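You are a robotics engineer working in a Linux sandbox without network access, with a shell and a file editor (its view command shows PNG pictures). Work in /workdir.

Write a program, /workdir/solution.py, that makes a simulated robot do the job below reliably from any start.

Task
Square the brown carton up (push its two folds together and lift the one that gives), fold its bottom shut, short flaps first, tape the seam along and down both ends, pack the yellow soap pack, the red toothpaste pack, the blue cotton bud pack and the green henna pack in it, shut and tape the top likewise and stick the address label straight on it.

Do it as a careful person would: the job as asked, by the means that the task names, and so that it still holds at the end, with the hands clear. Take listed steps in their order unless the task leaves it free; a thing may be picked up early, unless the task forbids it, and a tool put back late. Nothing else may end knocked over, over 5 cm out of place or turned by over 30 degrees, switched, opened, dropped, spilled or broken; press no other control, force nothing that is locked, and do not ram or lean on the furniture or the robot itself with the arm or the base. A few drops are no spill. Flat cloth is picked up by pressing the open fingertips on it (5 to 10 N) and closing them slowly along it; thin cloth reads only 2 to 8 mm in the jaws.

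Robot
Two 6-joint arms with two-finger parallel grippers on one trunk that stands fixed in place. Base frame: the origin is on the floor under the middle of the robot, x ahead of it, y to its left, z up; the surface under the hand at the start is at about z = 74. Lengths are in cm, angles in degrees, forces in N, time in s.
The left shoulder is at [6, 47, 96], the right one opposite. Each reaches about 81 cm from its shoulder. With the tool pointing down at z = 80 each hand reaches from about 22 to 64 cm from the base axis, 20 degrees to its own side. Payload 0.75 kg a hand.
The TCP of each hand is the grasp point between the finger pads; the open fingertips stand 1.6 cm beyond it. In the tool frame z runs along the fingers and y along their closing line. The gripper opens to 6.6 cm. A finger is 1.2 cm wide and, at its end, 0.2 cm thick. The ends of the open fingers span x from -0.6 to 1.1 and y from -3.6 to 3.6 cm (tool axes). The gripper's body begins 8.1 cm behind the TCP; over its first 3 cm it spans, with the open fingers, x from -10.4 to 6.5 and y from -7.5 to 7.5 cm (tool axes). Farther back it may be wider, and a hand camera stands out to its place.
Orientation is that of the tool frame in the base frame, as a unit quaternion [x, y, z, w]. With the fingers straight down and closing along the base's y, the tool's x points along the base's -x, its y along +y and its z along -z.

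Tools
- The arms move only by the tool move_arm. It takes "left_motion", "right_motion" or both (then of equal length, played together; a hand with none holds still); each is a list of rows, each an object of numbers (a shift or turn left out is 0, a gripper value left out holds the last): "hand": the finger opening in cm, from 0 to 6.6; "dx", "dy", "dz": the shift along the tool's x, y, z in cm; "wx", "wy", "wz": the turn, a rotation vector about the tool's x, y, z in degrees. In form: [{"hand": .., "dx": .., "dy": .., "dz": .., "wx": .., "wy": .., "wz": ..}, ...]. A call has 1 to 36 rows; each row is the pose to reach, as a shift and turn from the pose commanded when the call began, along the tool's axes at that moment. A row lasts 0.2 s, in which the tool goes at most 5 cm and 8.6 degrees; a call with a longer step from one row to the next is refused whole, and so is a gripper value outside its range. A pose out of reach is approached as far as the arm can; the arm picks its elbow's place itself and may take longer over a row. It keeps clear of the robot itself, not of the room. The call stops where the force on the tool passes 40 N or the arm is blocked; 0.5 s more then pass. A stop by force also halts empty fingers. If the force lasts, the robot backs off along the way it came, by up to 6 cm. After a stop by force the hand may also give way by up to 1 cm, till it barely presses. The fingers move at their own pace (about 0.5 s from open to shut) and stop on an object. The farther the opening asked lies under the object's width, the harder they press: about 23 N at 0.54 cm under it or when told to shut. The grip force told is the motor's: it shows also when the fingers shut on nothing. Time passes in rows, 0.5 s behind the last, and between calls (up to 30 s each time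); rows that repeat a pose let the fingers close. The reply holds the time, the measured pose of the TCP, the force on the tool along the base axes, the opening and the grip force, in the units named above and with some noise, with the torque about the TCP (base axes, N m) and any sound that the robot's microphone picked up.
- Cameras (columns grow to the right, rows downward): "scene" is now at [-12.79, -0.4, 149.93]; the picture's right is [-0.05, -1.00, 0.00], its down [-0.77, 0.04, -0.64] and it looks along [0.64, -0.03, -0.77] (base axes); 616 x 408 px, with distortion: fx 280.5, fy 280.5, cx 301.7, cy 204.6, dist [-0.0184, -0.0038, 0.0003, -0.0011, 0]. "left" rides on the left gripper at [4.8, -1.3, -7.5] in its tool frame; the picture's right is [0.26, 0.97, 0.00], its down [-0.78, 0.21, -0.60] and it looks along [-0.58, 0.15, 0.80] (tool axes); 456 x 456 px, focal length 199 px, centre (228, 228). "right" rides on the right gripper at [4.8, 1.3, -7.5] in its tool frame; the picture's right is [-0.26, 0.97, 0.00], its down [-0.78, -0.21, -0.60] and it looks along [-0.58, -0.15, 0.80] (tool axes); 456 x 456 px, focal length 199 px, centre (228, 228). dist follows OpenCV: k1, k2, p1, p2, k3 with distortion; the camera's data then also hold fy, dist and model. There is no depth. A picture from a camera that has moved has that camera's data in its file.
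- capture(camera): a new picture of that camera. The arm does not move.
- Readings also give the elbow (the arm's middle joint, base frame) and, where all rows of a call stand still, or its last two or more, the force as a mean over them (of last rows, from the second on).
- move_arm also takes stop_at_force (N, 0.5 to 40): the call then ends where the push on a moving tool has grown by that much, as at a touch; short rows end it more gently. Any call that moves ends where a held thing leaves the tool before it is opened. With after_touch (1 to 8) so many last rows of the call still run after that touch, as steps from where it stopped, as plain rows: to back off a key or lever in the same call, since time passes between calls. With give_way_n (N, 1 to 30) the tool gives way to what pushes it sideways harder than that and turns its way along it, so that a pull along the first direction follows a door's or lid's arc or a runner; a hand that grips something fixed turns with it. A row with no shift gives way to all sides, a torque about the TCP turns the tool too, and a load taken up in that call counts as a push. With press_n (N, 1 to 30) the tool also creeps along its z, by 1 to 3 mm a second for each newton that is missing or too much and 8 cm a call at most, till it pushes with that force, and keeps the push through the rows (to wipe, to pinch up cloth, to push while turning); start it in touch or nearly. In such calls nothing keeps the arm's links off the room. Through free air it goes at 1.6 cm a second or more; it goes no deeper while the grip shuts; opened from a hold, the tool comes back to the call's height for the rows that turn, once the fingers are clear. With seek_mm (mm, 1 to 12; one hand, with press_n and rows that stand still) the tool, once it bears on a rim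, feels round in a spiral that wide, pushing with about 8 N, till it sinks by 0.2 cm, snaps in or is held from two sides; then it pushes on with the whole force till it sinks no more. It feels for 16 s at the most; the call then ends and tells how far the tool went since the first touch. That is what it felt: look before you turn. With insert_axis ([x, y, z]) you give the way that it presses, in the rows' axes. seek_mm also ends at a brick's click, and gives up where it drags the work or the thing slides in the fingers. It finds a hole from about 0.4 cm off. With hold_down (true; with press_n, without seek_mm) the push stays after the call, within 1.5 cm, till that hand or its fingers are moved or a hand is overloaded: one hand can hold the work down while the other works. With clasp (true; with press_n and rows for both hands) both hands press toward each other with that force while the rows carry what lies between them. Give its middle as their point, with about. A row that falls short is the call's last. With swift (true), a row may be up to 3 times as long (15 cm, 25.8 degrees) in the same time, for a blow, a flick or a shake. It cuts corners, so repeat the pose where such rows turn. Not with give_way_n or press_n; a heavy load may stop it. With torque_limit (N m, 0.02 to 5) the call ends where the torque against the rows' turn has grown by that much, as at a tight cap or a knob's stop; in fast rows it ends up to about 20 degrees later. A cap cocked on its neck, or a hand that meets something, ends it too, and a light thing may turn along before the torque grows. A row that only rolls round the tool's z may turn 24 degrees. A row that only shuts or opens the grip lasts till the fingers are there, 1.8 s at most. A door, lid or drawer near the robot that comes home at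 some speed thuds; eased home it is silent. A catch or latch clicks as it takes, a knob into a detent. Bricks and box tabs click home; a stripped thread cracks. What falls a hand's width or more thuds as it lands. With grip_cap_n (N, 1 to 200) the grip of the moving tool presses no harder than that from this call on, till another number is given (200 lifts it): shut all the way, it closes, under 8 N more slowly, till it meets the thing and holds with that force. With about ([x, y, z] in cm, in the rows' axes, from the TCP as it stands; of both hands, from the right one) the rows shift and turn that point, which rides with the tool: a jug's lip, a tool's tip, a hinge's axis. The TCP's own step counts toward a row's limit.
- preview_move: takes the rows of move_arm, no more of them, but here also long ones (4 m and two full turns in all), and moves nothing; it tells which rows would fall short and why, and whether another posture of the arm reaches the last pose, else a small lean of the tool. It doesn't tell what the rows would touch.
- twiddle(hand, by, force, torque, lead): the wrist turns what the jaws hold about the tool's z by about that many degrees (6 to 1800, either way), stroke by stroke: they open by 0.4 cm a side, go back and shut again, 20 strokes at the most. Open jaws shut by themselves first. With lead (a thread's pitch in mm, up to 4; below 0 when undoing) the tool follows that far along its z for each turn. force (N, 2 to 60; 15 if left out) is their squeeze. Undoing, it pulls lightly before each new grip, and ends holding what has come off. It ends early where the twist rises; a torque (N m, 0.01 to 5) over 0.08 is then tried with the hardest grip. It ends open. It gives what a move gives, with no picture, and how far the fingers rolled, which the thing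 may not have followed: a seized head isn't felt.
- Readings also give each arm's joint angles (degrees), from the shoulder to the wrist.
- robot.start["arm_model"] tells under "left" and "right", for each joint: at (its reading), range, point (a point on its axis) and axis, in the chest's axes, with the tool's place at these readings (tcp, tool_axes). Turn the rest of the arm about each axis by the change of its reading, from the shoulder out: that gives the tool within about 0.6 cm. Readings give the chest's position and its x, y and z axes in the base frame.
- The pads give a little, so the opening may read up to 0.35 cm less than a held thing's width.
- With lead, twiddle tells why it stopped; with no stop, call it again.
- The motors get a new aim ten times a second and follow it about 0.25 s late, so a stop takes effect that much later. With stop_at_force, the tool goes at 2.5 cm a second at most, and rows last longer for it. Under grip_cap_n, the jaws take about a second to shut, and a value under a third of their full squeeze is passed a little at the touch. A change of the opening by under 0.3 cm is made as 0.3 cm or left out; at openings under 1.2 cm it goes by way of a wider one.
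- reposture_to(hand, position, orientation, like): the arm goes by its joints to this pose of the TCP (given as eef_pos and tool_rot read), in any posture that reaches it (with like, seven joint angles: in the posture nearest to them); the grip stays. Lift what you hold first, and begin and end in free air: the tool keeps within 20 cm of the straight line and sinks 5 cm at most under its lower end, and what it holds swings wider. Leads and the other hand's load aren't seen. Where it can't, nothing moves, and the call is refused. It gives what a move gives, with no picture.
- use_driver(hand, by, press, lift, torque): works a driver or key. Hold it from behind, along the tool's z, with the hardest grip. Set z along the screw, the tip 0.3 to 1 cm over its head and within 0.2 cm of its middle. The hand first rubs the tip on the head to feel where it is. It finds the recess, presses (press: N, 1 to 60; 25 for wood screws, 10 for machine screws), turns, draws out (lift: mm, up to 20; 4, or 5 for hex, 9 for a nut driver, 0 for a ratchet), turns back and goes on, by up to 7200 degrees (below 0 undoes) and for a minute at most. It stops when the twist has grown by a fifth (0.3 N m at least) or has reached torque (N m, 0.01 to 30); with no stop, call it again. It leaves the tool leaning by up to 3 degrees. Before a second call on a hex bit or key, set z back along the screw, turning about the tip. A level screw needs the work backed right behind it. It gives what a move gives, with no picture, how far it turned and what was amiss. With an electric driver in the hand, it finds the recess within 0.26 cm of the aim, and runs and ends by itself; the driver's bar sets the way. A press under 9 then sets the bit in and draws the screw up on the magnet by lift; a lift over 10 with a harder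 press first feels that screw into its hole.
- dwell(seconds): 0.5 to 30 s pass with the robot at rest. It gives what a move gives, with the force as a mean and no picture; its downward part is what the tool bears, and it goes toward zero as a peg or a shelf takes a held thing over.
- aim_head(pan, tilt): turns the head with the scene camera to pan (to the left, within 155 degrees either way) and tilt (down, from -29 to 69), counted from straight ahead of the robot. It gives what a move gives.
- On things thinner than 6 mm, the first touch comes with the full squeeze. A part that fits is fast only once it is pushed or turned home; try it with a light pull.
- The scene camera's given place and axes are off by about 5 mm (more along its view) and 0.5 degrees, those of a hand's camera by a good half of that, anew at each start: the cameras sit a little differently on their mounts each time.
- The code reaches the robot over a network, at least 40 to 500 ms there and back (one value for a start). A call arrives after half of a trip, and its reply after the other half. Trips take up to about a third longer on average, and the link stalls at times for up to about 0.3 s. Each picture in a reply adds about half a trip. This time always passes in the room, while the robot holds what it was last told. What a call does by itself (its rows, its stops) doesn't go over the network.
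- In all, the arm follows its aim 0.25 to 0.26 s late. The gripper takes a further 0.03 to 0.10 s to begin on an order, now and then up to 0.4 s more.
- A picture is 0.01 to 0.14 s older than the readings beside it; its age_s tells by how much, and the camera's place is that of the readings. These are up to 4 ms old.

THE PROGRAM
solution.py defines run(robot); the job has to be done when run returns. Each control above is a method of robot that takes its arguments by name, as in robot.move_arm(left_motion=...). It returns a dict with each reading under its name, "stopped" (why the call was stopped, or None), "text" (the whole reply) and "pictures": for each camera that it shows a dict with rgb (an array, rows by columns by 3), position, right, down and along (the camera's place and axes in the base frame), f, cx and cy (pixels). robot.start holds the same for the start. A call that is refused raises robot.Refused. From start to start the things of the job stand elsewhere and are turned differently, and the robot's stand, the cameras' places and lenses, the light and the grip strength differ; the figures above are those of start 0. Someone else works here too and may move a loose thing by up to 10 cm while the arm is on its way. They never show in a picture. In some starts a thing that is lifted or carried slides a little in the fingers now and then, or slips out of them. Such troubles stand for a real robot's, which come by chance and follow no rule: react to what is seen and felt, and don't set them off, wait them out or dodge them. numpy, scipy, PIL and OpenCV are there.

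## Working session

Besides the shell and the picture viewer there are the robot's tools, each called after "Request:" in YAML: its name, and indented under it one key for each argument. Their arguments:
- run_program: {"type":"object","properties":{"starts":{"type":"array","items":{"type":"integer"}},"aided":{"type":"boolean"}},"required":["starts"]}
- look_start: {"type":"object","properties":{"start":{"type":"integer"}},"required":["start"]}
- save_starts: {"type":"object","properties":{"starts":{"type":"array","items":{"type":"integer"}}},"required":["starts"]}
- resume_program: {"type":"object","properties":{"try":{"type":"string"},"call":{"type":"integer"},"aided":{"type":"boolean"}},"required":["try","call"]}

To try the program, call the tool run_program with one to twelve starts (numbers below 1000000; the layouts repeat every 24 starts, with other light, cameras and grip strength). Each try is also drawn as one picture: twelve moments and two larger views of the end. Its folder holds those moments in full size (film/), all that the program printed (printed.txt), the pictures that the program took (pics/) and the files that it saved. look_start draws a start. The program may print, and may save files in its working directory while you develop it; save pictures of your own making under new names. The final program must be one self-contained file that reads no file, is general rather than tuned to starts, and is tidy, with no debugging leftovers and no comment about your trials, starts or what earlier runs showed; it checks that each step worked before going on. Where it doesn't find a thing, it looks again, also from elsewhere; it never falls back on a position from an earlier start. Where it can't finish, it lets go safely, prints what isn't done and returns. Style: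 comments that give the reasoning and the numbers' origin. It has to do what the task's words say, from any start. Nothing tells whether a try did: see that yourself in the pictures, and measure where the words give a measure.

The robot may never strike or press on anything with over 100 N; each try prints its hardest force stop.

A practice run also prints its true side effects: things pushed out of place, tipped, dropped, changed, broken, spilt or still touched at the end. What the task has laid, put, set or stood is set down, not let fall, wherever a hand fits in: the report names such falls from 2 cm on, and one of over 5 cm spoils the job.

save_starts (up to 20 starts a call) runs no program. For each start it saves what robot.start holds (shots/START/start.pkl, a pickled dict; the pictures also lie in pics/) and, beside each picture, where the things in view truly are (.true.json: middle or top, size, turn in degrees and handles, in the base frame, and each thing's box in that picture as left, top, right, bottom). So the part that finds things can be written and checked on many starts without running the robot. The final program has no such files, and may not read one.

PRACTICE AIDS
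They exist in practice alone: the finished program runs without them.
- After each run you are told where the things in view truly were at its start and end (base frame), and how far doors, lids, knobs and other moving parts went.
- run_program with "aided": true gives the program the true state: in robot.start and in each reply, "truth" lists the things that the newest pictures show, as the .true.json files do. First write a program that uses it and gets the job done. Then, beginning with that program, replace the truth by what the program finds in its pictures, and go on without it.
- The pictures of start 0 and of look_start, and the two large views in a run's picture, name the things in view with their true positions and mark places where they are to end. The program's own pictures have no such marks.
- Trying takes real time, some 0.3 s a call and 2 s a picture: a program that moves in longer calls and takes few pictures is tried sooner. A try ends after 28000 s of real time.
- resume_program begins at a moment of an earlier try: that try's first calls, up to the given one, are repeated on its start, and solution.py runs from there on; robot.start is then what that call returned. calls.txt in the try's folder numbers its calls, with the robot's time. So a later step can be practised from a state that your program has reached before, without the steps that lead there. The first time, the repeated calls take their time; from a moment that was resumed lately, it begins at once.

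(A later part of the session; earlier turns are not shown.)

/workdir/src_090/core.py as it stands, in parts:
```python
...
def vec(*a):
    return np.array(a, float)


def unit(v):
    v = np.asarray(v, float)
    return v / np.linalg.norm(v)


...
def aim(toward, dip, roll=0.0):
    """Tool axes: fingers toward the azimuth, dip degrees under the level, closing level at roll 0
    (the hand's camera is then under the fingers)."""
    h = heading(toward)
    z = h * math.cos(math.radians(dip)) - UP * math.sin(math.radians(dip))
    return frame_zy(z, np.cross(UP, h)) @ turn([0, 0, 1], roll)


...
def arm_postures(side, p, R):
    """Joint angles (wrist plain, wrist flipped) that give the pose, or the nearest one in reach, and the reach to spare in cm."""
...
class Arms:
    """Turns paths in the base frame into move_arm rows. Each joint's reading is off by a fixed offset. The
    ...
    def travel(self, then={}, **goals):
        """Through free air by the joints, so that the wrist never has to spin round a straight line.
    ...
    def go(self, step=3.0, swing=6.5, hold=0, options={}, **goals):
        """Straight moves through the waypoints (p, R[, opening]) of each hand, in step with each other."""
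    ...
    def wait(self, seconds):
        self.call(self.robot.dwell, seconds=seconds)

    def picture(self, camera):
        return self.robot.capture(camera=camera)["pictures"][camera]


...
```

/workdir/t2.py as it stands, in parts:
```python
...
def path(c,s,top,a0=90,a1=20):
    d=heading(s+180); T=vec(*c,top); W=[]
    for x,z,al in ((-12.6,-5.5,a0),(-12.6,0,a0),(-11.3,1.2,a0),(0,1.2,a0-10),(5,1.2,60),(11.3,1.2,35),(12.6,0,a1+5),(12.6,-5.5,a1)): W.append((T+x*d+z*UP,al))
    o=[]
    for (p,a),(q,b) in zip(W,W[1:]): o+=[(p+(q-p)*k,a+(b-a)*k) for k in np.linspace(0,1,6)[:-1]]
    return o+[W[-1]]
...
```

```bash
cd /workdir && cat src/head.py src/core.py
```

```text
"""Sets up a flat carton, tapes its bottom, packs it, tapes its top and labels it.

The arms' readings are off by a centimetre or more, so the cameras and the joints are first calibrated on the
flat carton. From then on a model of the carton's walls and flaps is fitted to a scene picture after each step:
that tells whether the step worked, and where the next one has to go. Packs, tape gun and label are found by
colour and shape, and once more by the hand's camera just before they are gripped.

Lengths are in cm, angles in degrees and forces in N, in the base frame unless said otherwise."""
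import copy
import math
from contextlib import suppress
from functools import partial
import numpy as np
import cv2
from scipy.spatial.transform import Rotation as Rot
from scipy.optimize import least_squares, minimize

UP = np.array([0.0, 0.0, 1.0])
SHOULDER = {"left": np.array([6.0, 47.0, 96.0]), "right": np.array([6.0, -47.0, 96.0])}
SIDE = {"left": 1.0, "right": -1.0}


def vec(*a):
    return np.array(a, float)


def unit(v):
    v = np.asarray(v, float)
    return v / np.linalg.norm(v)


def sin(deg):
    return math.sin(math.radians(deg))


def cos(deg):
    return math.cos(math.radians(deg))


def wrap(deg, period=360):
    return (deg + period / 2) % period - period / 2


def level(v):
    return v * vec(1, 1, 0)


def turn(axis, deg):
    return rotation(unit(axis) * deg)


def rotation(degrees):
    """The matrix of a rotation vector."""
    return cv2.Rodrigues(np.radians(degrees))[0]


def heading(deg):
    return vec(math.cos(math.radians(deg)), math.sin(math.radians(deg)), 0)


def frame_zy(z, y):
    """Tool axes with the fingers along z and their closing line as near y as can be."""
    z = unit(z)
    y = unit(np.asarray(y, float) - z * np.dot(y, z))
    return np.column_stack([np.cross(y, z), y, z])


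def aim(toward, dip, roll=0.0):
    """Tool axes: fingers toward the azimuth, dip degrees under the level, closing level at roll 0
    (the hand's camera is then under the fingers)."""
    h = heading(toward)
    z = h * math.cos(math.radians(dip)) - UP * math.sin(math.radians(dip))
    return frame_zy(z, np.cross(UP, h)) @ turn([0, 0, 1], roll)


def angle_between(Ra, Rb):
    return math.degrees(Rot.from_matrix(Ra.T @ Rb).magnitude())


# Link lengths and joint ranges as in robot.start["arm_model"]; the wrist's three axes meet.
UPPER, FORE, HAND, CRANK = 30.58, 30.0, 20.0, 11.23
JOINT_LO = vec(-175, -104, 2, -175, -105, -175)
JOINT_HI = vec(175, 70, 178, 175, 126, 175)


def arm_postures(side, p, R):
    """Joint angles (wrist plain, wrist flipped) that give the pose, or the nearest one in reach, and the reach to spare in cm."""
    w = p - HAND * R[:, 2] - SHOULDER[side]
    az = math.degrees(math.atan2(w[1], w[0]))
    d = np.linalg.norm(w)
    spare = UPPER + FORE - d
    d = min(d, UPPER + FORE - 0.3)
    bend = math.degrees(math.acos(np.clip((d * d - UPPER ** 2 - FORE ** 2) / (2 * UPPER * FORE), -1, 1)))
    lead = math.degrees(math.atan2(FORE * math.sin(math.radians(bend)), UPPER + FORE * math.cos(math.radians(bend))))
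    q2 = math.degrees(math.atan2(math.hypot(w[0], w[1]), w[2])) - lead - CRANK
    q3 = bend + CRANK
    M = aim(az, q2 + q3 - 90).T @ R
    a, b, c = Rot.from_matrix(M).as_euler("ZYZ", degrees=True)
    s = -SIDE[side]
    return [vec(s * az, q2, q3, s * wrap(a + k), sign * b, s * wrap(c + k)) for k, sign in ((0, 1), (180, -1))], spare


def posture(side, p, R, near=None, margin=0.0):
    """The joint angles for a pose that lie nearest to the given ones, within the joints' ranges."""
    both, spare = arm_postures(side, p, R)
    fit = [q for q in both if (q > JOINT_LO + margin).all() and (q < JOINT_HI - margin).all()]
    if spare < margin - 4 or not fit:
        raise OutOfReach(f"the {side} hand can't reach {np.round(p)}")
    return fit[0] if near is None else min(fit, key=lambda q: np.abs(q - near).sum())


def leeway(side, poses):
    """For the wrist plain and flipped: the joint angles at the first pose, and how many degrees the
    joints keep from their stops on the way through all."""
    q = np.array([arm_postures(side, w[0], w[1])[0] for w in poses])
    q = np.unwrap(q, period=360, axis=0)
    return [(q[0, k], np.minimum(q[:, k] - JOINT_LO, JOINT_HI - q[:, k]).min()) for k in (0, 1)]


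def ease(side, poses):
    """How many degrees the joints keep from their stops, and the wrist from straight, on the way through the poses."""
    bent = min(abs(arm_postures(side, *pose[:2])[0][0][4]) for pose in poses)
    return min(bent, max(room for _, room in leeway(side, poses)))


def posture_for(side, poses, near):
    """The nearest posture at the first pose, unless the other leaves clearly more room for the rest."""
    posture(side, *poses[0][:2])
    return min(leeway(side, poses), key=lambda w: np.abs(w[0] - near).sum() + 100 * max(0, 12 - w[1]))[0]


class Trouble(Exception):
    """A step did not go as planned."""


class OutOfReach(Trouble):
    pass


class Arms:
    """Turns paths in the base frame into move_arm rows. Each joint's reading is off by a fixed offset. The
    joints are soft too: each trails its aim by its friction and sags by a slowly changing bias. Either
    makes a centimetre or more at the hand, so the rows allow for all three."""

    FRICTION = vec(0.15, 0.5, 0.45, 0.4, 0.3, 0.3)      # degrees, half the gap between coming from either side

    def __init__(self, robot):
        self.robot = robot
        self.last = robot.start
        self.offset = {side: np.zeros(6) for side in SIDE}      # true joint angles less their readings
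        self.cmd = {side: self.pose(side) for side in SIDE}     # where each hand is meant to be
        self.sent = dict(self.cmd)                              # what the robot was told for that
        self.bias = {side: np.zeros(6) for side in SIDE}
        self.drag = {side: np.zeros(6) for side in SIDE}        # the way each joint last turned, -1 to 1
        self.loaded = False
        self.heard = ""

    def call(self, control, **arguments):
        try:
            self.last = control(**arguments)
        except self.robot.Refused as refusal:
            raise Trouble(refusal) from None

    def reading(self, side):
        return vec(*self.last[side + "_eef_pos"]), Rot.from_quat(self.last[side + "_tool_rot"]).as_matrix()

    def pose(self, side):
        return arm_chain(side, self.angles(side, self.reading(side)) + self.offset[side])[:2]

    def correct(self, side, offset):
        self.cmd[side] = arm_chain(side, self.angles(side, self.cmd[side]) + offset - self.offset[side])[:2]
        self.offset[side] = offset

    def joints(self, side):
        return np.delete(vec(*self.last[side + "_joint angles"]), 2)

    def opening(self, side):
        return self.last[side + "_opening"]

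    def angles(self, side, pose, near=None):
        return posture(side, *pose[:2], near=self.joints(side) if near is None else near, margin=-20)

    def lead(self, side, q0, q1):
        """The pose to ask for, so that the joints go from q0 to q1."""
        self.drag[side] = np.clip(self.drag[side] + (q1 - q0) / 0.15, -1, 1)
        return arm_chain(side, q1 - self.offset[side] - self.bias[side] + self.FRICTION * self.drag[side])[:2]

    def trim(self, side):
        """Learns the bias from a hand that hangs free."""
        lag = self.angles(side, self.reading(side)) - self.angles(side, self.sent[side])
        self.bias[side] = np.clip(lag + self.FRICTION * self.drag[side], -4, 4)

    def play(self, paths, **options):
        """paths: {side: [(p, R, opening), ...]}, one entry a row. Returns why it stopped, or None."""
        n = max(len(path) for path in paths.values())
        paths = {side: path + path[-1:] * (n - len(path)) for side, path in paths.items()}
        done = min(n, 36)
        motions, ends = {}, {}
        for side, path in paths.items():
            p0, R0 = self.sent[side]
            q = self.angles(side, self.cmd[side])
            motions[side + "_motion"] = rows = []
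            for row in path[:done]:
                q, before = self.angles(side, row, q), q
                p, R = ends[side] = self.lead(side, before, q)
                shift, swing = R0.T @ (p - p0), Rot.from_matrix(R0.T @ R).as_rotvec(degrees=True)
                rows.append(dict(zip(("dx", "dy", "dz", "wx", "wy", "wz"), map(float, (*shift, *swing)))))
                if row[2] is not None:
                    rows[-1]["hand"] = float(row[2])
        self.call(self.robot.move_arm, **motions, **options)
        self.heard += str(self.last.get("heard", ""))
        why = self.last["stopped"] or next((key for key in self.last if "out of reach" in key), None)
        idle = {side: self.cmd[side] for side in SIDE if side not in paths}
        # A stop takes the aims of both hands back to where they are, also that of one that only presses.
        for side in SIDE if self.last["stopped"] else paths:
            self.cmd[side], self.sent[side] = (self.pose(side), self.reading(side)) if why else (paths[side][done - 1][:2], ends[side])
        # Card that slides off the fingers is told as a lost load, and rows can't lead through a straight wrist.
        slid, straight = "left the tool" in str(why) and not self.loaded, "this posture" in str(self.last.get(why))
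        if slid or straight:
            done = 1 + min(range(done), key=lambda k: sum(
                np.linalg.norm(path[k][0] - self.cmd[side][0]) + angle_between(path[k][1], self.cmd[side][1]) / 5
                for side, path in paths.items()))
            if straight:
                side = why.split()[0]
                done = next((k + 1 for k in range(done, n) if abs(self.angles(side, paths[side][k])[4]) > 10), n)
                self.repost(side, posture(side, *paths[side][done - 1][:2], near=self.joints(side)))
            why = self.go(step=1.5, swing=3, options=options, **idle, **{side: path[done - 1] for side, path in paths.items()})
        if why or done == n:
            return why
        return self.play({side: path[done:] for side, path in paths.items()}, **options)

    def travel(self, then={}, **goals):
        """Through free air by the joints, so that the wrist never has to spin round a straight line.
        then: the poses that are to follow; the wrist arrives in the posture that can go through them."""
        ways = {}
        for side, (p, R, *grip) in goals.items():
            q0 = self.angles(side, self.cmd[side])
            q1 = posture_for(side, [(p, R)] + then.get(side, []), q0)
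            fine = [arm_chain(side, q0 + (q1 - q0) * k)[:2] for k in np.linspace(0, 1, 21)]
            n = 20 * max(max(np.linalg.norm(a[0] - b[0]) / 3.5, angle_between(a[1], b[1]) / 7) for a, b in zip(fine, fine[1:]))
            n = max(1, math.ceil(max(n, np.abs(q1 - q0).max() / 12)))
            # The first row is short, as it also takes up the change of lead.
            ways[side] = [(q0 + (q1 - q0) * i / n, grip[0] if grip else None) for i in (0.2, *range(1, n + 1))]
        rows = lambda side, way: [(*arm_chain(side, q)[:2], grip) for q, grip in way]
        straight = lambda step: abs(step[0][4]) < 14
        while any(ways.values()):
            # Rows can't lead through a straight wrist, where two of its axes fall together.
            bent = {side: next((i for i, step in enumerate(way) if straight(step)), len(way)) for side, way in ways.items()}
            if any(bent.values()):
                why = self.play({side: rows(side, ways[side][:n]) for side, n in bent.items() if n})
                if why:
                    return why
            for side, n in bent.items():
                way = ways[side]
                if n < len(way):
                    n = next((i for i in range(n, len(way)) if not straight(way[i]) or i > n + 5), len(way) - 1)
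                    self.repost(side, way[n][0])
                ways[side] = way[n + 1:]
        for side in goals:
            self.trim(side)
        return None

    def repost(self, side, q):
        p, R = self.lead(side, self.joints(side), q)
        self.call(self.robot.reposture_to, hand=side, position=p.tolist(), like=np.insert(q, 2, 0).tolist(),
                  orientation=Rot.from_matrix(R).as_quat().tolist())
        self.cmd[side], self.sent[side] = arm_chain(side, q)[:2], (p, R)

    def go(self, step=3.0, swing=6.5, hold=0, options={}, **goals):
        """Straight moves through the waypoints (p, R[, opening]) of each hand, in step with each other."""
        goals = {side: goal if isinstance(goal, list) else [goal] for side, goal in goals.items()}
        paths = {side: [] for side in goals}
        at = {side: self.cmd[side] for side in goals}
        for k in range(max(len(goal) for goal in goals.values())):
            leg = {side: (*goal[min(k, len(goal) - 1)], None)[:3] for side, goal in goals.items()}
            n = max(1, math.ceil(max(max(np.linalg.norm(p - at[side][0]) / step, angle_between(at[side][1], R) / swing)
                                     for side, (p, R, _) in leg.items())))
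            for side, (p, R, grip) in leg.items():
                p0, R0 = at[side]
                w = Rot.from_matrix(R0.T @ R).as_rotvec(degrees=True)
                # A long first row is split, as it also takes up the change of lead.
                split = [0.2] if k == 0 and step > 1.5 else []
                paths[side] += [(p0 + (p - p0) * i / n, R0 @ rotation(w * i / n), grip)
                                for i in (*split, *range(1, n + 1))]
                at[side] = (p, R)
        return self.play({side: path + path[-1:] * hold for side, path in paths.items()}, **options)

    def wait(self, seconds):
        self.call(self.robot.dwell, seconds=seconds)

    def picture(self, camera):
        return self.robot.capture(camera=camera)["pictures"][camera]


def arm_chain(side, q):
    """The TCP's pose at these joint angles, and each joint's (point, axis)."""
    s = -SIDE[side]
    az = s * q[0]
    h, across = heading(az), heading(az + 90)
    lean = math.radians(q[1] + CRANK)
    elbow = SHOULDER[side] + UPPER * (h * math.sin(lean) + UP * math.cos(lean))
    R3 = aim(az, q[1] + q[2] - 90)
    wrist = elbow + FORE * R3[:, 2]
    R4 = R3 @ turn([0, 0, 1], s * q[3])
    R = R4 @ turn([0, 1, 0], q[4]) @ turn([0, 0, 1], s * q[5])
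    joints = [(SHOULDER[side], s * UP), (SHOULDER[side], across), (elbow, across),
              (wrist, s * R3[:, 2]), (wrist, R4[:, 1]), (wrist, s * R[:, 2])]
    return wrist + HAND * R[:, 2], R, joints


def jacobian(side, q):
    """TCP shift (cm) and turn (rad) for a radian of each joint."""
    p, _, joints = arm_chain(side, q)
    return np.array([np.r_[np.cross(a, p - o), a] for o, a in joints]).T
```

```bash
cd /workdir && cat > exp/farlook.py <<'E'

def run(robot):
    a = Arms(robot)
    best = None
    for k, (p, az, dip, roll) in enumerate([(vec(60, -22, 97), 70, 35, 100), (vec(62, -19, 93), 72, 32, 100)]):
        opts = []
        for r in (roll, -roll):
            R = aim(az, dip, r)
            look = R @ vec(-0.58, -0.15, 0.8); cam = p + R @ vec(4.8, 1.3, -7.5)
            opts.append((look @ unit(vec(53.7, -8, 79) - cam), r))
        R = aim(az, dip, max(opts)[1])
        if k == 0:
            q, Q = a.cmd['right']
            print(a.travel(right=(vec(48, -36, 108), R)))
        print(a.go(right=(p, R)))
        a.wait(1)
        cv2.imwrite(f'far{k}.png', a.picture('right')['rgb'][..., ::-1])
E
cat src/head.py src/core.py exp/farlook.py > solution.py; python3 - <<'E'
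import sys; sys.path.insert(0,'/workdir')
from solution import *
for p,az,dip in [(vec(48,-36,108),70,35),(vec(60,-22,97),70,35),(vec(62,-19,93),72,32)]:
    for r in (100,-100):
        R=aim(az,dip,r); look = R @ vec(-0.58, -0.15, 0.8); cam = p + R @ vec(4.8, 1.3, -7.5)
        print(r,np.round(cam),round(math.degrees(math.acos(look@unit(vec(53.7,-8,79)-cam)))),[np.round(q) for q in arm_postures('right',p,R)[0]],round(arm_postures('right',p,R)[1],1))
E
```

```text
100 [ 42. -39. 114.] 33 [array([-7.,  3., 99., 57., 72.,  7.]), array([  -7.,    3.,   99., -123.,  -72., -173.])] 17.0
-100 [ 50. -44. 112.] 28 [array([ -7.,   3.,  99.,  57.,  72., 167.]), array([  -7.,    3.,   99., -123.,  -72.,  -13.])] 17.0
100 [ 54. -25. 103.] 45 [array([11., 32., 77., 60., 54., 11.]), array([  11.,   32.,   77., -120.,  -54., -169.])] 9.7
-100 [ 62. -30. 101.] 18 [array([ 11.,  32.,  77.,  60.,  54., 171.]), array([  11.,   32.,   77., -120.,  -54.,   -9.])] 9.7
100 [ 56. -23.  99.] 50 [array([13., 41., 70., 65., 53.,  6.]), array([  13.,   41.,   70., -115.,  -53., -174.])] 7.9
-100 [ 65. -27.  97.] 18 [array([ 13.,  41.,  70.,  65.,  53., 166.]), array([  13.,   41.,   70., -115.,  -53.,  -14.])] 7.9
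```

Request:
resume_program:
  try: "runs/090_start125"
  call: 483

```text
start 125: the program ran to its end; ended at 1155 s after 7 calls; force stops 0; side effects: none; picture: runs/091_start125/film.png
truly, at the start (base frame, cm): brown carton middle [45.8, 5.7, 74.2], turned -76.0 degrees; yellow soap pack middle [42.7, 26.1, 76.4], turned 0.0 degrees; brown carton inside top [41.8, 4.7, 81.8], turned -76.0 degrees; red toothpaste pack middle [45.1, 35.1, 76.4], turned 0.0 degrees; blue cotton bud pack middle [60.3, 35.0, 76.6], turned 0.0 degrees; green henna pack middle [57.7, 26.0, 76.5], turned 0.0 degrees; address label middle [55.3, -46.7, 82.3], turned -85.0 degrees; brown carton back bottom flap middle [41.1, -11.0, 75.1], turned to 0.0 degrees (shut 90.0, open 0.0); brown carton front bottom flap middle [37.5, 3.6, 74.2], turned to 0.0 degrees (shut 90.0, open 0.0); brown carton back wall middle [49.5, -8.9, 75.1], turned to 178.0 degrees (shut 90.0, open 0.0); brown carton left bottom flap middle [37.0, 7.1, 74.8], turned to 0.0 degrees (shut 90.0, open 0.0); brown carton left wall middle [45.0, 9.1, 74.8], turned to 2.0 degrees (shut 90.0, open 0.0); beige parts board middle [51.3, 30.0, 74.4], turned -90.0 degrees; brown carton back top flap middle [57.8, -6.8, 75.1], turned to 0.0 degrees (shut 90.0, open 0.0); brown carton front top flap middle [54.2, 7.8, 74.2], turned to 0.0 degrees (shut 90.0, open 0.0); brown carton left top flap middle [53.0, 11.1, 74.8], turned to 0.0 degrees (shut 90.0, open 0.0)
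truly, at the end (base frame, cm): brown carton middle [42.5, -15.1, 79.0], turned -180.0 degrees; yellow soap pack middle [40.2, -4.4, 76.2], turned -6.0 degrees; red toothpaste pack middle [40.1, -10.7, 76.3], turned 0.0 degrees; blue cotton bud pack middle [40.9, -2.8, 79.6], turned -5.0 degrees; green henna pack middle [40.0, -10.5, 79.6], turned 0.0 degrees; address label middle [43.0, -10.9, 84.0], turned -90.0 degrees; brown carton left top flap middle [49.7, -7.4, 83.3], turned to 92.0 degrees (shut 90.0, open 0.0); brown carton left wall middle [53.6, -7.3, 79.0], turned to 88.9 degrees (shut 90.0, open 0.0); red tape gun middle [50.7, -33.7, 77.7], turned 4.0 degrees; brown carton front top flap middle [42.5, -11.3, 83.8], turned to 90.3 degrees (shut 90.0, open 0.0); brown carton left bottom flap middle [49.7, -7.4, 74.5], turned to 89.7 degrees (shut 90.0, open 0.0); brown carton back top flap middle [42.2, -3.5, 83.8], turned to 90.2 degrees (shut 90.0, open 0.0); brown carton front bottom flap middle [42.5, -11.3, 74.2], turned to 90.0 degrees (shut 90.0, open 0.0); carton leaflet middle [80.7, 3.0, 87.3], turned -82.0 degrees; black parts board middle [51.2, -40.1, 74.4], turned -85.0 degrees; brown carton back wall middle [42.2, 0.3, 79.0], turned to 91.1 degrees (shut 90.0, open 0.0)
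truly, parts that move: brown carton back bottom flap turns from 90 (shut) to 0 (open) degrees: 0 at the start, 0 to 90.8 on the way, 90 at the end; brown carton front bottom flap turns from 90 (shut) to 0 (open) degrees: 0 at the start, 0 to 90.7 on the way, 90 at the end; brown carton back wall turns from 90 (shut) to 0 (open) degrees: 178 at the start, 45 to 178 on the way, 91.1 at the end; brown carton left bottom flap turns from 90 (shut) to 0 (open) degrees: 0 at the start, 0 to 156.5 on the way, 89.7 at the end; brown carton left wall turns from 90 (shut) to 0 (open) degrees: 2 at the start, 2 to 135 on the way, 88.9 at the end; brown carton back top flap turns from 90 (shut) to 0 (open) degrees: 0 at the start, -102.6 to 90.7 on the way, 90.2 at the end; brown carton front top flap turns from 90 (shut) to 0 (open) degrees: 0 at the start, -98.6 to 91.2 on the way, 90.3 at the end; brown carton left top flap turns from 90 (shut) to 0 (open) degrees: 0 at the start, 0 to 154.4 on the way, 92 at the end
None
None
None
```

```bash
cd /workdir && ls runs/091_start125 && python3 -c "
import cv2,numpy as np
cv2.imwrite('v/t.png',np.hstack([cv2.resize(cv2.imread(f'runs/091_start125/far{k}.png'),None,fx=1.7,fy=1.7,interpolation=cv2.INTER_CUBIC) for k in (0,1)]))"
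```

```text
calls.txt
far0.png
far1.png
film
film.png
pics
printed.txt
solution.py
```

View /workdir/v/t.png

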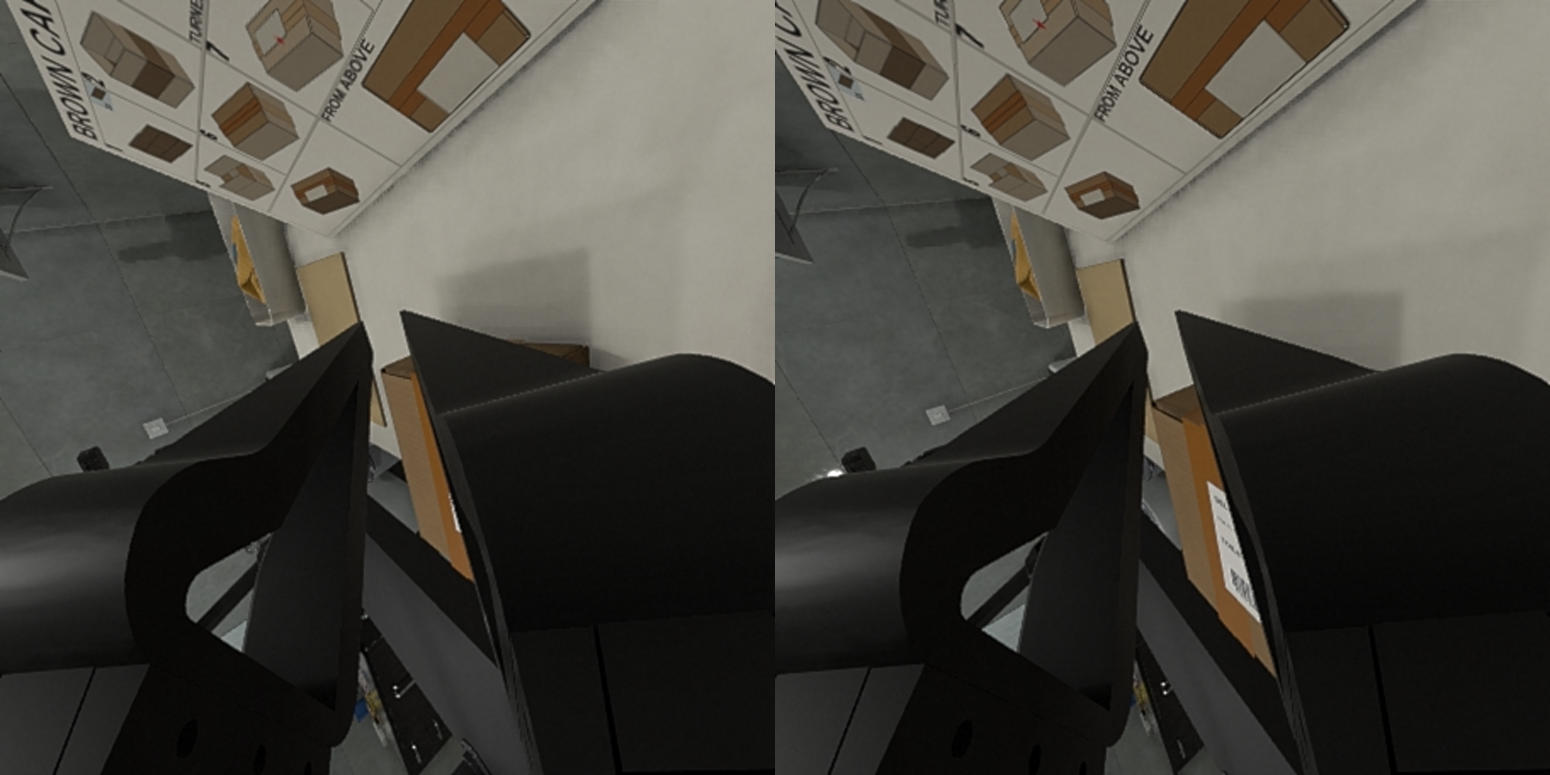

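```bash
cd /workdir && cat > exp/farlook.py <<'E'

def run(robot):
    a = Arms(robot)
    print(a.travel(right=(vec(48, -36, 108), aim(70, 35, -100), 6.6)))
    for k, (p, az, dip) in enumerate([(vec(63, -19, 95), 100, 35), (vec(63.5, -15, 88), 110, 32)]):
        print(a.go(right=(p, aim(az, dip, -100), 6.6)))
        a.wait(1)
        cv2.imwrite(f'far{k}.png', a.picture('right')['rgb'][..., ::-1])
E
cat src/head.py src/core.py exp/farlook.py > solution.py; python3 - <<'E'
import sys; sys.path.insert(0,'/workdir')
from solution import *
for p,az,dip in [(vec(63, -19, 95), 100, 35), (vec(63.5, -15, 88), 110, 32),(vec(61, -15, 88), 110, 32)]:
    for r in (-100,):
        R=aim(az,dip,r); look = R @ vec(-0.58, -0.15, 0.8); cam = p + R @ vec(4.8, 1.3, -7.5)
        print(r,np.round(cam),round(math.degrees(math.acos(look@unit(vec(53.7,-8,79)-cam)))),[np.round(q) for q in arm_postures('right',p,R)[0]],round(arm_postures('right',p,R)[1],1))
E
```

```text
-100 [ 69. -24.  99.] 18 [array([ 11.,  63.,  23.,  55.,  91., 174.]), array([  11.,   63.,   23., -125.,  -91.,   -6.])] -1.3
-100 [ 70. -20.  92.] 10 [array([ 14.,  71.,  23.,  58.,  93., 164.]), array([  14.,   71.,   23., -122.,  -93.,  -16.])] -4.8
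-100 [ 68. -20.  92.] 15 [array([ 15.,  71.,  23.,  58.,  93., 164.]), array([  15.,   71.,   23., -122.,  -93.,  -16.])] -2.4
```

```bash
cd /workdir && sed -i 's/(vec(63, -19, 95), 100, 35), (vec(63.5, -15, 88), 110, 32)/(vec(60, -20, 94), 98, 32), (vec(59, -18, 89), 100, 26)/' exp/farlook.py && cat src/head.py src/core.py exp/farlook.py > solution.py
```

```text
(no output)
```

Request:
resume_program:
  try: "runs/090_start125"
  call: 483

```text
start 125: the program ran to its end; ended at 1155 s after 7 calls; force stops 0; side effects: none; picture: runs/092_start125/film.png
truly, at the start (base frame, cm): brown carton middle [45.8, 5.7, 74.2], turned -76.0 degrees; yellow soap pack middle [42.7, 26.1, 76.4], turned 0.0 degrees; brown carton inside top [41.8, 4.7, 81.8], turned -76.0 degrees; red toothpaste pack middle [45.1, 35.1, 76.4], turned 0.0 degrees; blue cotton bud pack middle [60.3, 35.0, 76.6], turned 0.0 degrees; green henna pack middle [57.7, 26.0, 76.5], turned 0.0 degrees; address label middle [55.3, -46.7, 82.3], turned -85.0 degrees; brown carton back bottom flap middle [41.1, -11.0, 75.1], turned to 0.0 degrees (shut 90.0, open 0.0); brown carton front bottom flap middle [37.5, 3.6, 74.2], turned to 0.0 degrees (shut 90.0, open 0.0); brown carton back wall middle [49.5, -8.9, 75.1], turned to 178.0 degrees (shut 90.0, open 0.0); brown carton left bottom flap middle [37.0, 7.1, 74.8], turned to 0.0 degrees (shut 90.0, open 0.0); brown carton left wall middle [45.0, 9.1, 74.8], turned to 2.0 degrees (shut 90.0, open 0.0); beige parts board middle [51.3, 30.0, 74.4], turned -90.0 degrees; brown carton back top flap middle [57.8, -6.8, 75.1], turned to 0.0 degrees (shut 90.0, open 0.0); brown carton front top flap middle [54.2, 7.8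, 74.2], turned to 0.0 degrees (shut 90.0, open 0.0); brown carton left top flap middle [53.0, 11.1, 74.8], turned to 0.0 degrees (shut 90.0, open 0.0)
truly, at the end (base frame, cm): brown carton middle [42.5, -15.1, 79.0], turned -180.0 degrees; address label middle [43.0, -10.9, 84.0], turned -90.0 degrees; brown carton left top flap middle [49.7, -7.4, 83.3], turned to 92.0 degrees (shut 90.0, open 0.0); brown carton left wall middle [53.6, -7.3, 79.0], turned to 88.9 degrees (shut 90.0, open 0.0); brown carton front top flap middle [42.5, -11.3, 83.8], turned to 90.3 degrees (shut 90.0, open 0.0); red tape gun middle [50.7, -33.7, 77.7], turned 4.0 degrees; brown carton back top flap middle [42.2, -3.5, 83.8], turned to 90.2 degrees (shut 90.0, open 0.0); brown carton back wall middle [42.2, 0.3, 79.0], turned to 91.1 degrees (shut 90.0, open 0.0); brown carton right top flap middle [35.0, -7.3, 83.4], turned to 90.0 degrees (shut 90.0, open 0.0); black parts board middle [51.2, -40.1, 74.4], turned -85.0 degrees; carton leaflet middle [80.7, 3.0, 87.3], turned -82.0 degrees; label feeder middle [57.9, -46.5, 78.5], turned -85.0 degrees; brown carton right wall middle [31.2, -7.4, 79.0], turned to 88.9 degrees (shut 90.0, open 0.0); beige parts board middle [51.3, 30.0, 74.4], turned -90.0 degrees; yellow t-shirt middle [71.9, 51.2, 77.4], its own corners (two of the hem, then the upper outer ends) [[67.9, 49.0, 74.5], [71.6, 48.8, 74.6], [78.2, 43.3, 74.5], [71.7, 57.3, 77.8]], the middle of its top edge [76.5, 53.5, 74.6], 19% lying open; white wash tub middle [71.8, 50.0, 78.0], turned -90.0 degrees
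truly, parts that move: brown carton back bottom flap turns from 90 (shut) to 0 (open) degrees: 0 at the start, 0 to 0 on the way, 0 at the end; brown carton front bottom flap turns from 90 (shut) to 0 (open) degrees: 0 at the start, 0 to 0 on the way, 0 at the end; brown carton back wall turns from 90 (shut) to 0 (open) degrees: 178 at the start, 91.1 to 178 on the way, 91.1 at the end; brown carton left bottom flap turns from 90 (shut) to 0 (open) degrees: 0 at the start, 0 to 0 on the way, 0 at the end; brown carton left wall turns from 90 (shut) to 0 (open) degrees: 2 at the start, 2 to 88.9 on the way, 88.9 at the end; brown carton back top flap turns from 90 (shut) to 0 (open) degrees: 0 at the start, 0 to 90.2 on the way, 90.2 at the end; brown carton front top flap turns from 90 (shut) to 0 (open) degrees: 0 at the start, 0 to 90.3 on the way, 90.3 at the end; brown carton left top flap turns from 90 (shut) to 0 (open) degrees: 0 at the start, 0 to 92 on the way, 92 at the end
None
None
None
```

```bash
cd /workdir && cp final_090.py solution.py && python3 -c "
import cv2,numpy as np
f=lambda k:cv2.convertScaleAbs(cv2.resize(cv2.imread(f'runs/092_start125/far{k}.png')[60:400,100:440],None,fx=2.3,fy=2.3,interpolation=cv2.INTER_CUBIC),alpha=1.7)
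cv2.imwrite('v/t.png',np.hstack([cv2.rotate(f(k),cv2.ROTATE_90_CLOCKWISE) for k in (0,1)]))"
```

```text
(no output)
```

View /workdir/v/t.png

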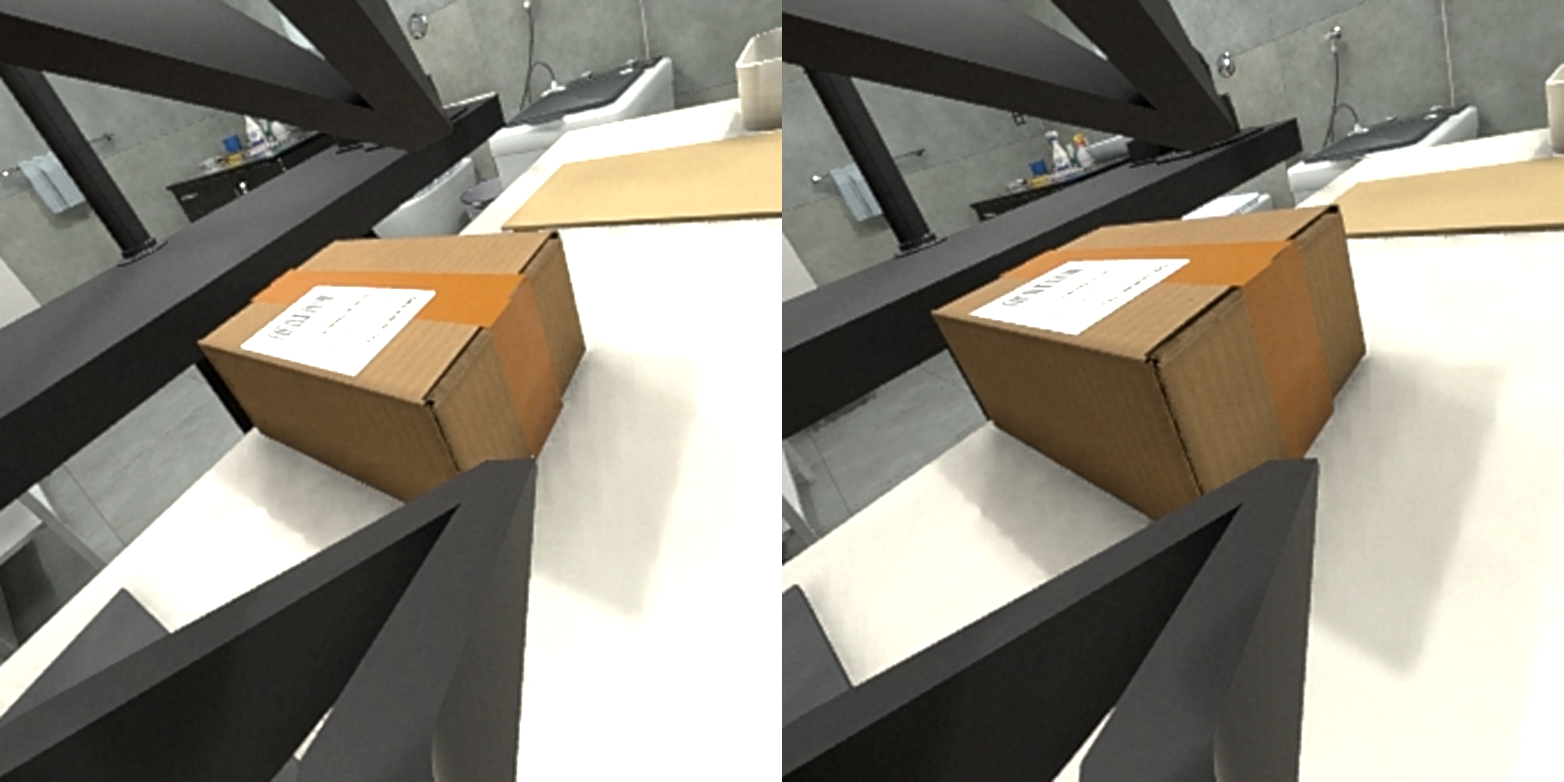

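```bash
cd /workdir; awk '$2>760 && $2<990' runs/090_start125/calls.txt | awk '{printf "%s:%s:%s ", $1,$2,substr($4,1,3)}'; echo; ls runs/090_start125/pics | grep png | tail -40 | tr '\n' ' '
```

```text
331:764.4:dwe 332:766.6:mov 333:768.5:mov 334:771.4:mov 335:773.1:rep 336:774.9:rep 337:777.7:mov 338:778.1:cap 339:785.2:mov 340:785.6:cap 341:789.7:mov 342:790.0:cap 343:791.2:cap 344:798.3:mov 345:799.5:rep 346:799.8:cap 347:802.0:mov 348:802.3:cap 349:803.6:mov 350:804.7:mov 351:806.1:mov 352:808.0:mov 353:809.5:mov 354:812.1:mov 355:812.5:cap 356:818.3:mov 357:820.6:mov 358:821.0:cap 359:823.6:mov 360:827.6:mov 361:830.5:mov 362:833.8:mov 363:840.1:mov 364:843.5:mov 365:844.9:mov 366:846.7:rep 367:848.2:mov 368:851.2:mov 369:851.6:cap 370:859.0:mov 371:863.6:mov 372:864.0:cap 373:867.0:mov 374:867.3:cap 375:870.5:mov 376:873.2:mov 377:875.5:mov 378:877.8:mov 379:879.6:rep 380:882.9:mov 381:886.4:mov 382:891.4:mov 383:892.5:rep 384:892.9:cap 385:895.7:mov 386:897.5:mov 387:899.2:mov 388:901.0:mov 389:902.2:rep 390:908.5:mov 391:908.8:cap 392:916.6:mov 393:916.9:cap 394:921.1:mov 395:921.4:cap 396:922.7:cap 397:929.7:mov 398:931.0:rep 399:931.3:cap 400:933.4:mov 401:933.8:cap 402:935.1:mov 403:936.1:mov 404:937.6:mov 405:939.5:mov 406:940.9:mov 407:943.8:mov 408:944.1:cap 409:950.0:mov 410:952.3:mov 411:952.7:cap 412:955.0:mov 413:959.1:mov 414:962.0:mov 415:965.5:mov 416:971.9:mov 417:975.4:mov 418:976.9:mov 419:978.7:rep 420:980.1:mov 421:983.2:mov 422:983.5:cap 
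307_left.png 309_left.png 316_scene.png 318_scene.png 325_left.png 328_scene.png 333_scene.png 343_scene.png 345_scene.png 373_scene.png 375_scene.png 377_scene.png 378_scene.png 381_right.png 383_right.png 390_right.png 393_right.png 405_right.png 408_right.png 410_right.png 421_right.png 428_scene.png 430_scene.png 432_scene.png 433_scene.png 436_right.png 438_right.png 445_right.png 448_right.png 460_right.png 463_right.png 465_right.png 479_right.png 486_scene.png 488_scene.png 497_scene.png 498_scene.png 501_right.png 509_scene.png 522_scene.png 
```

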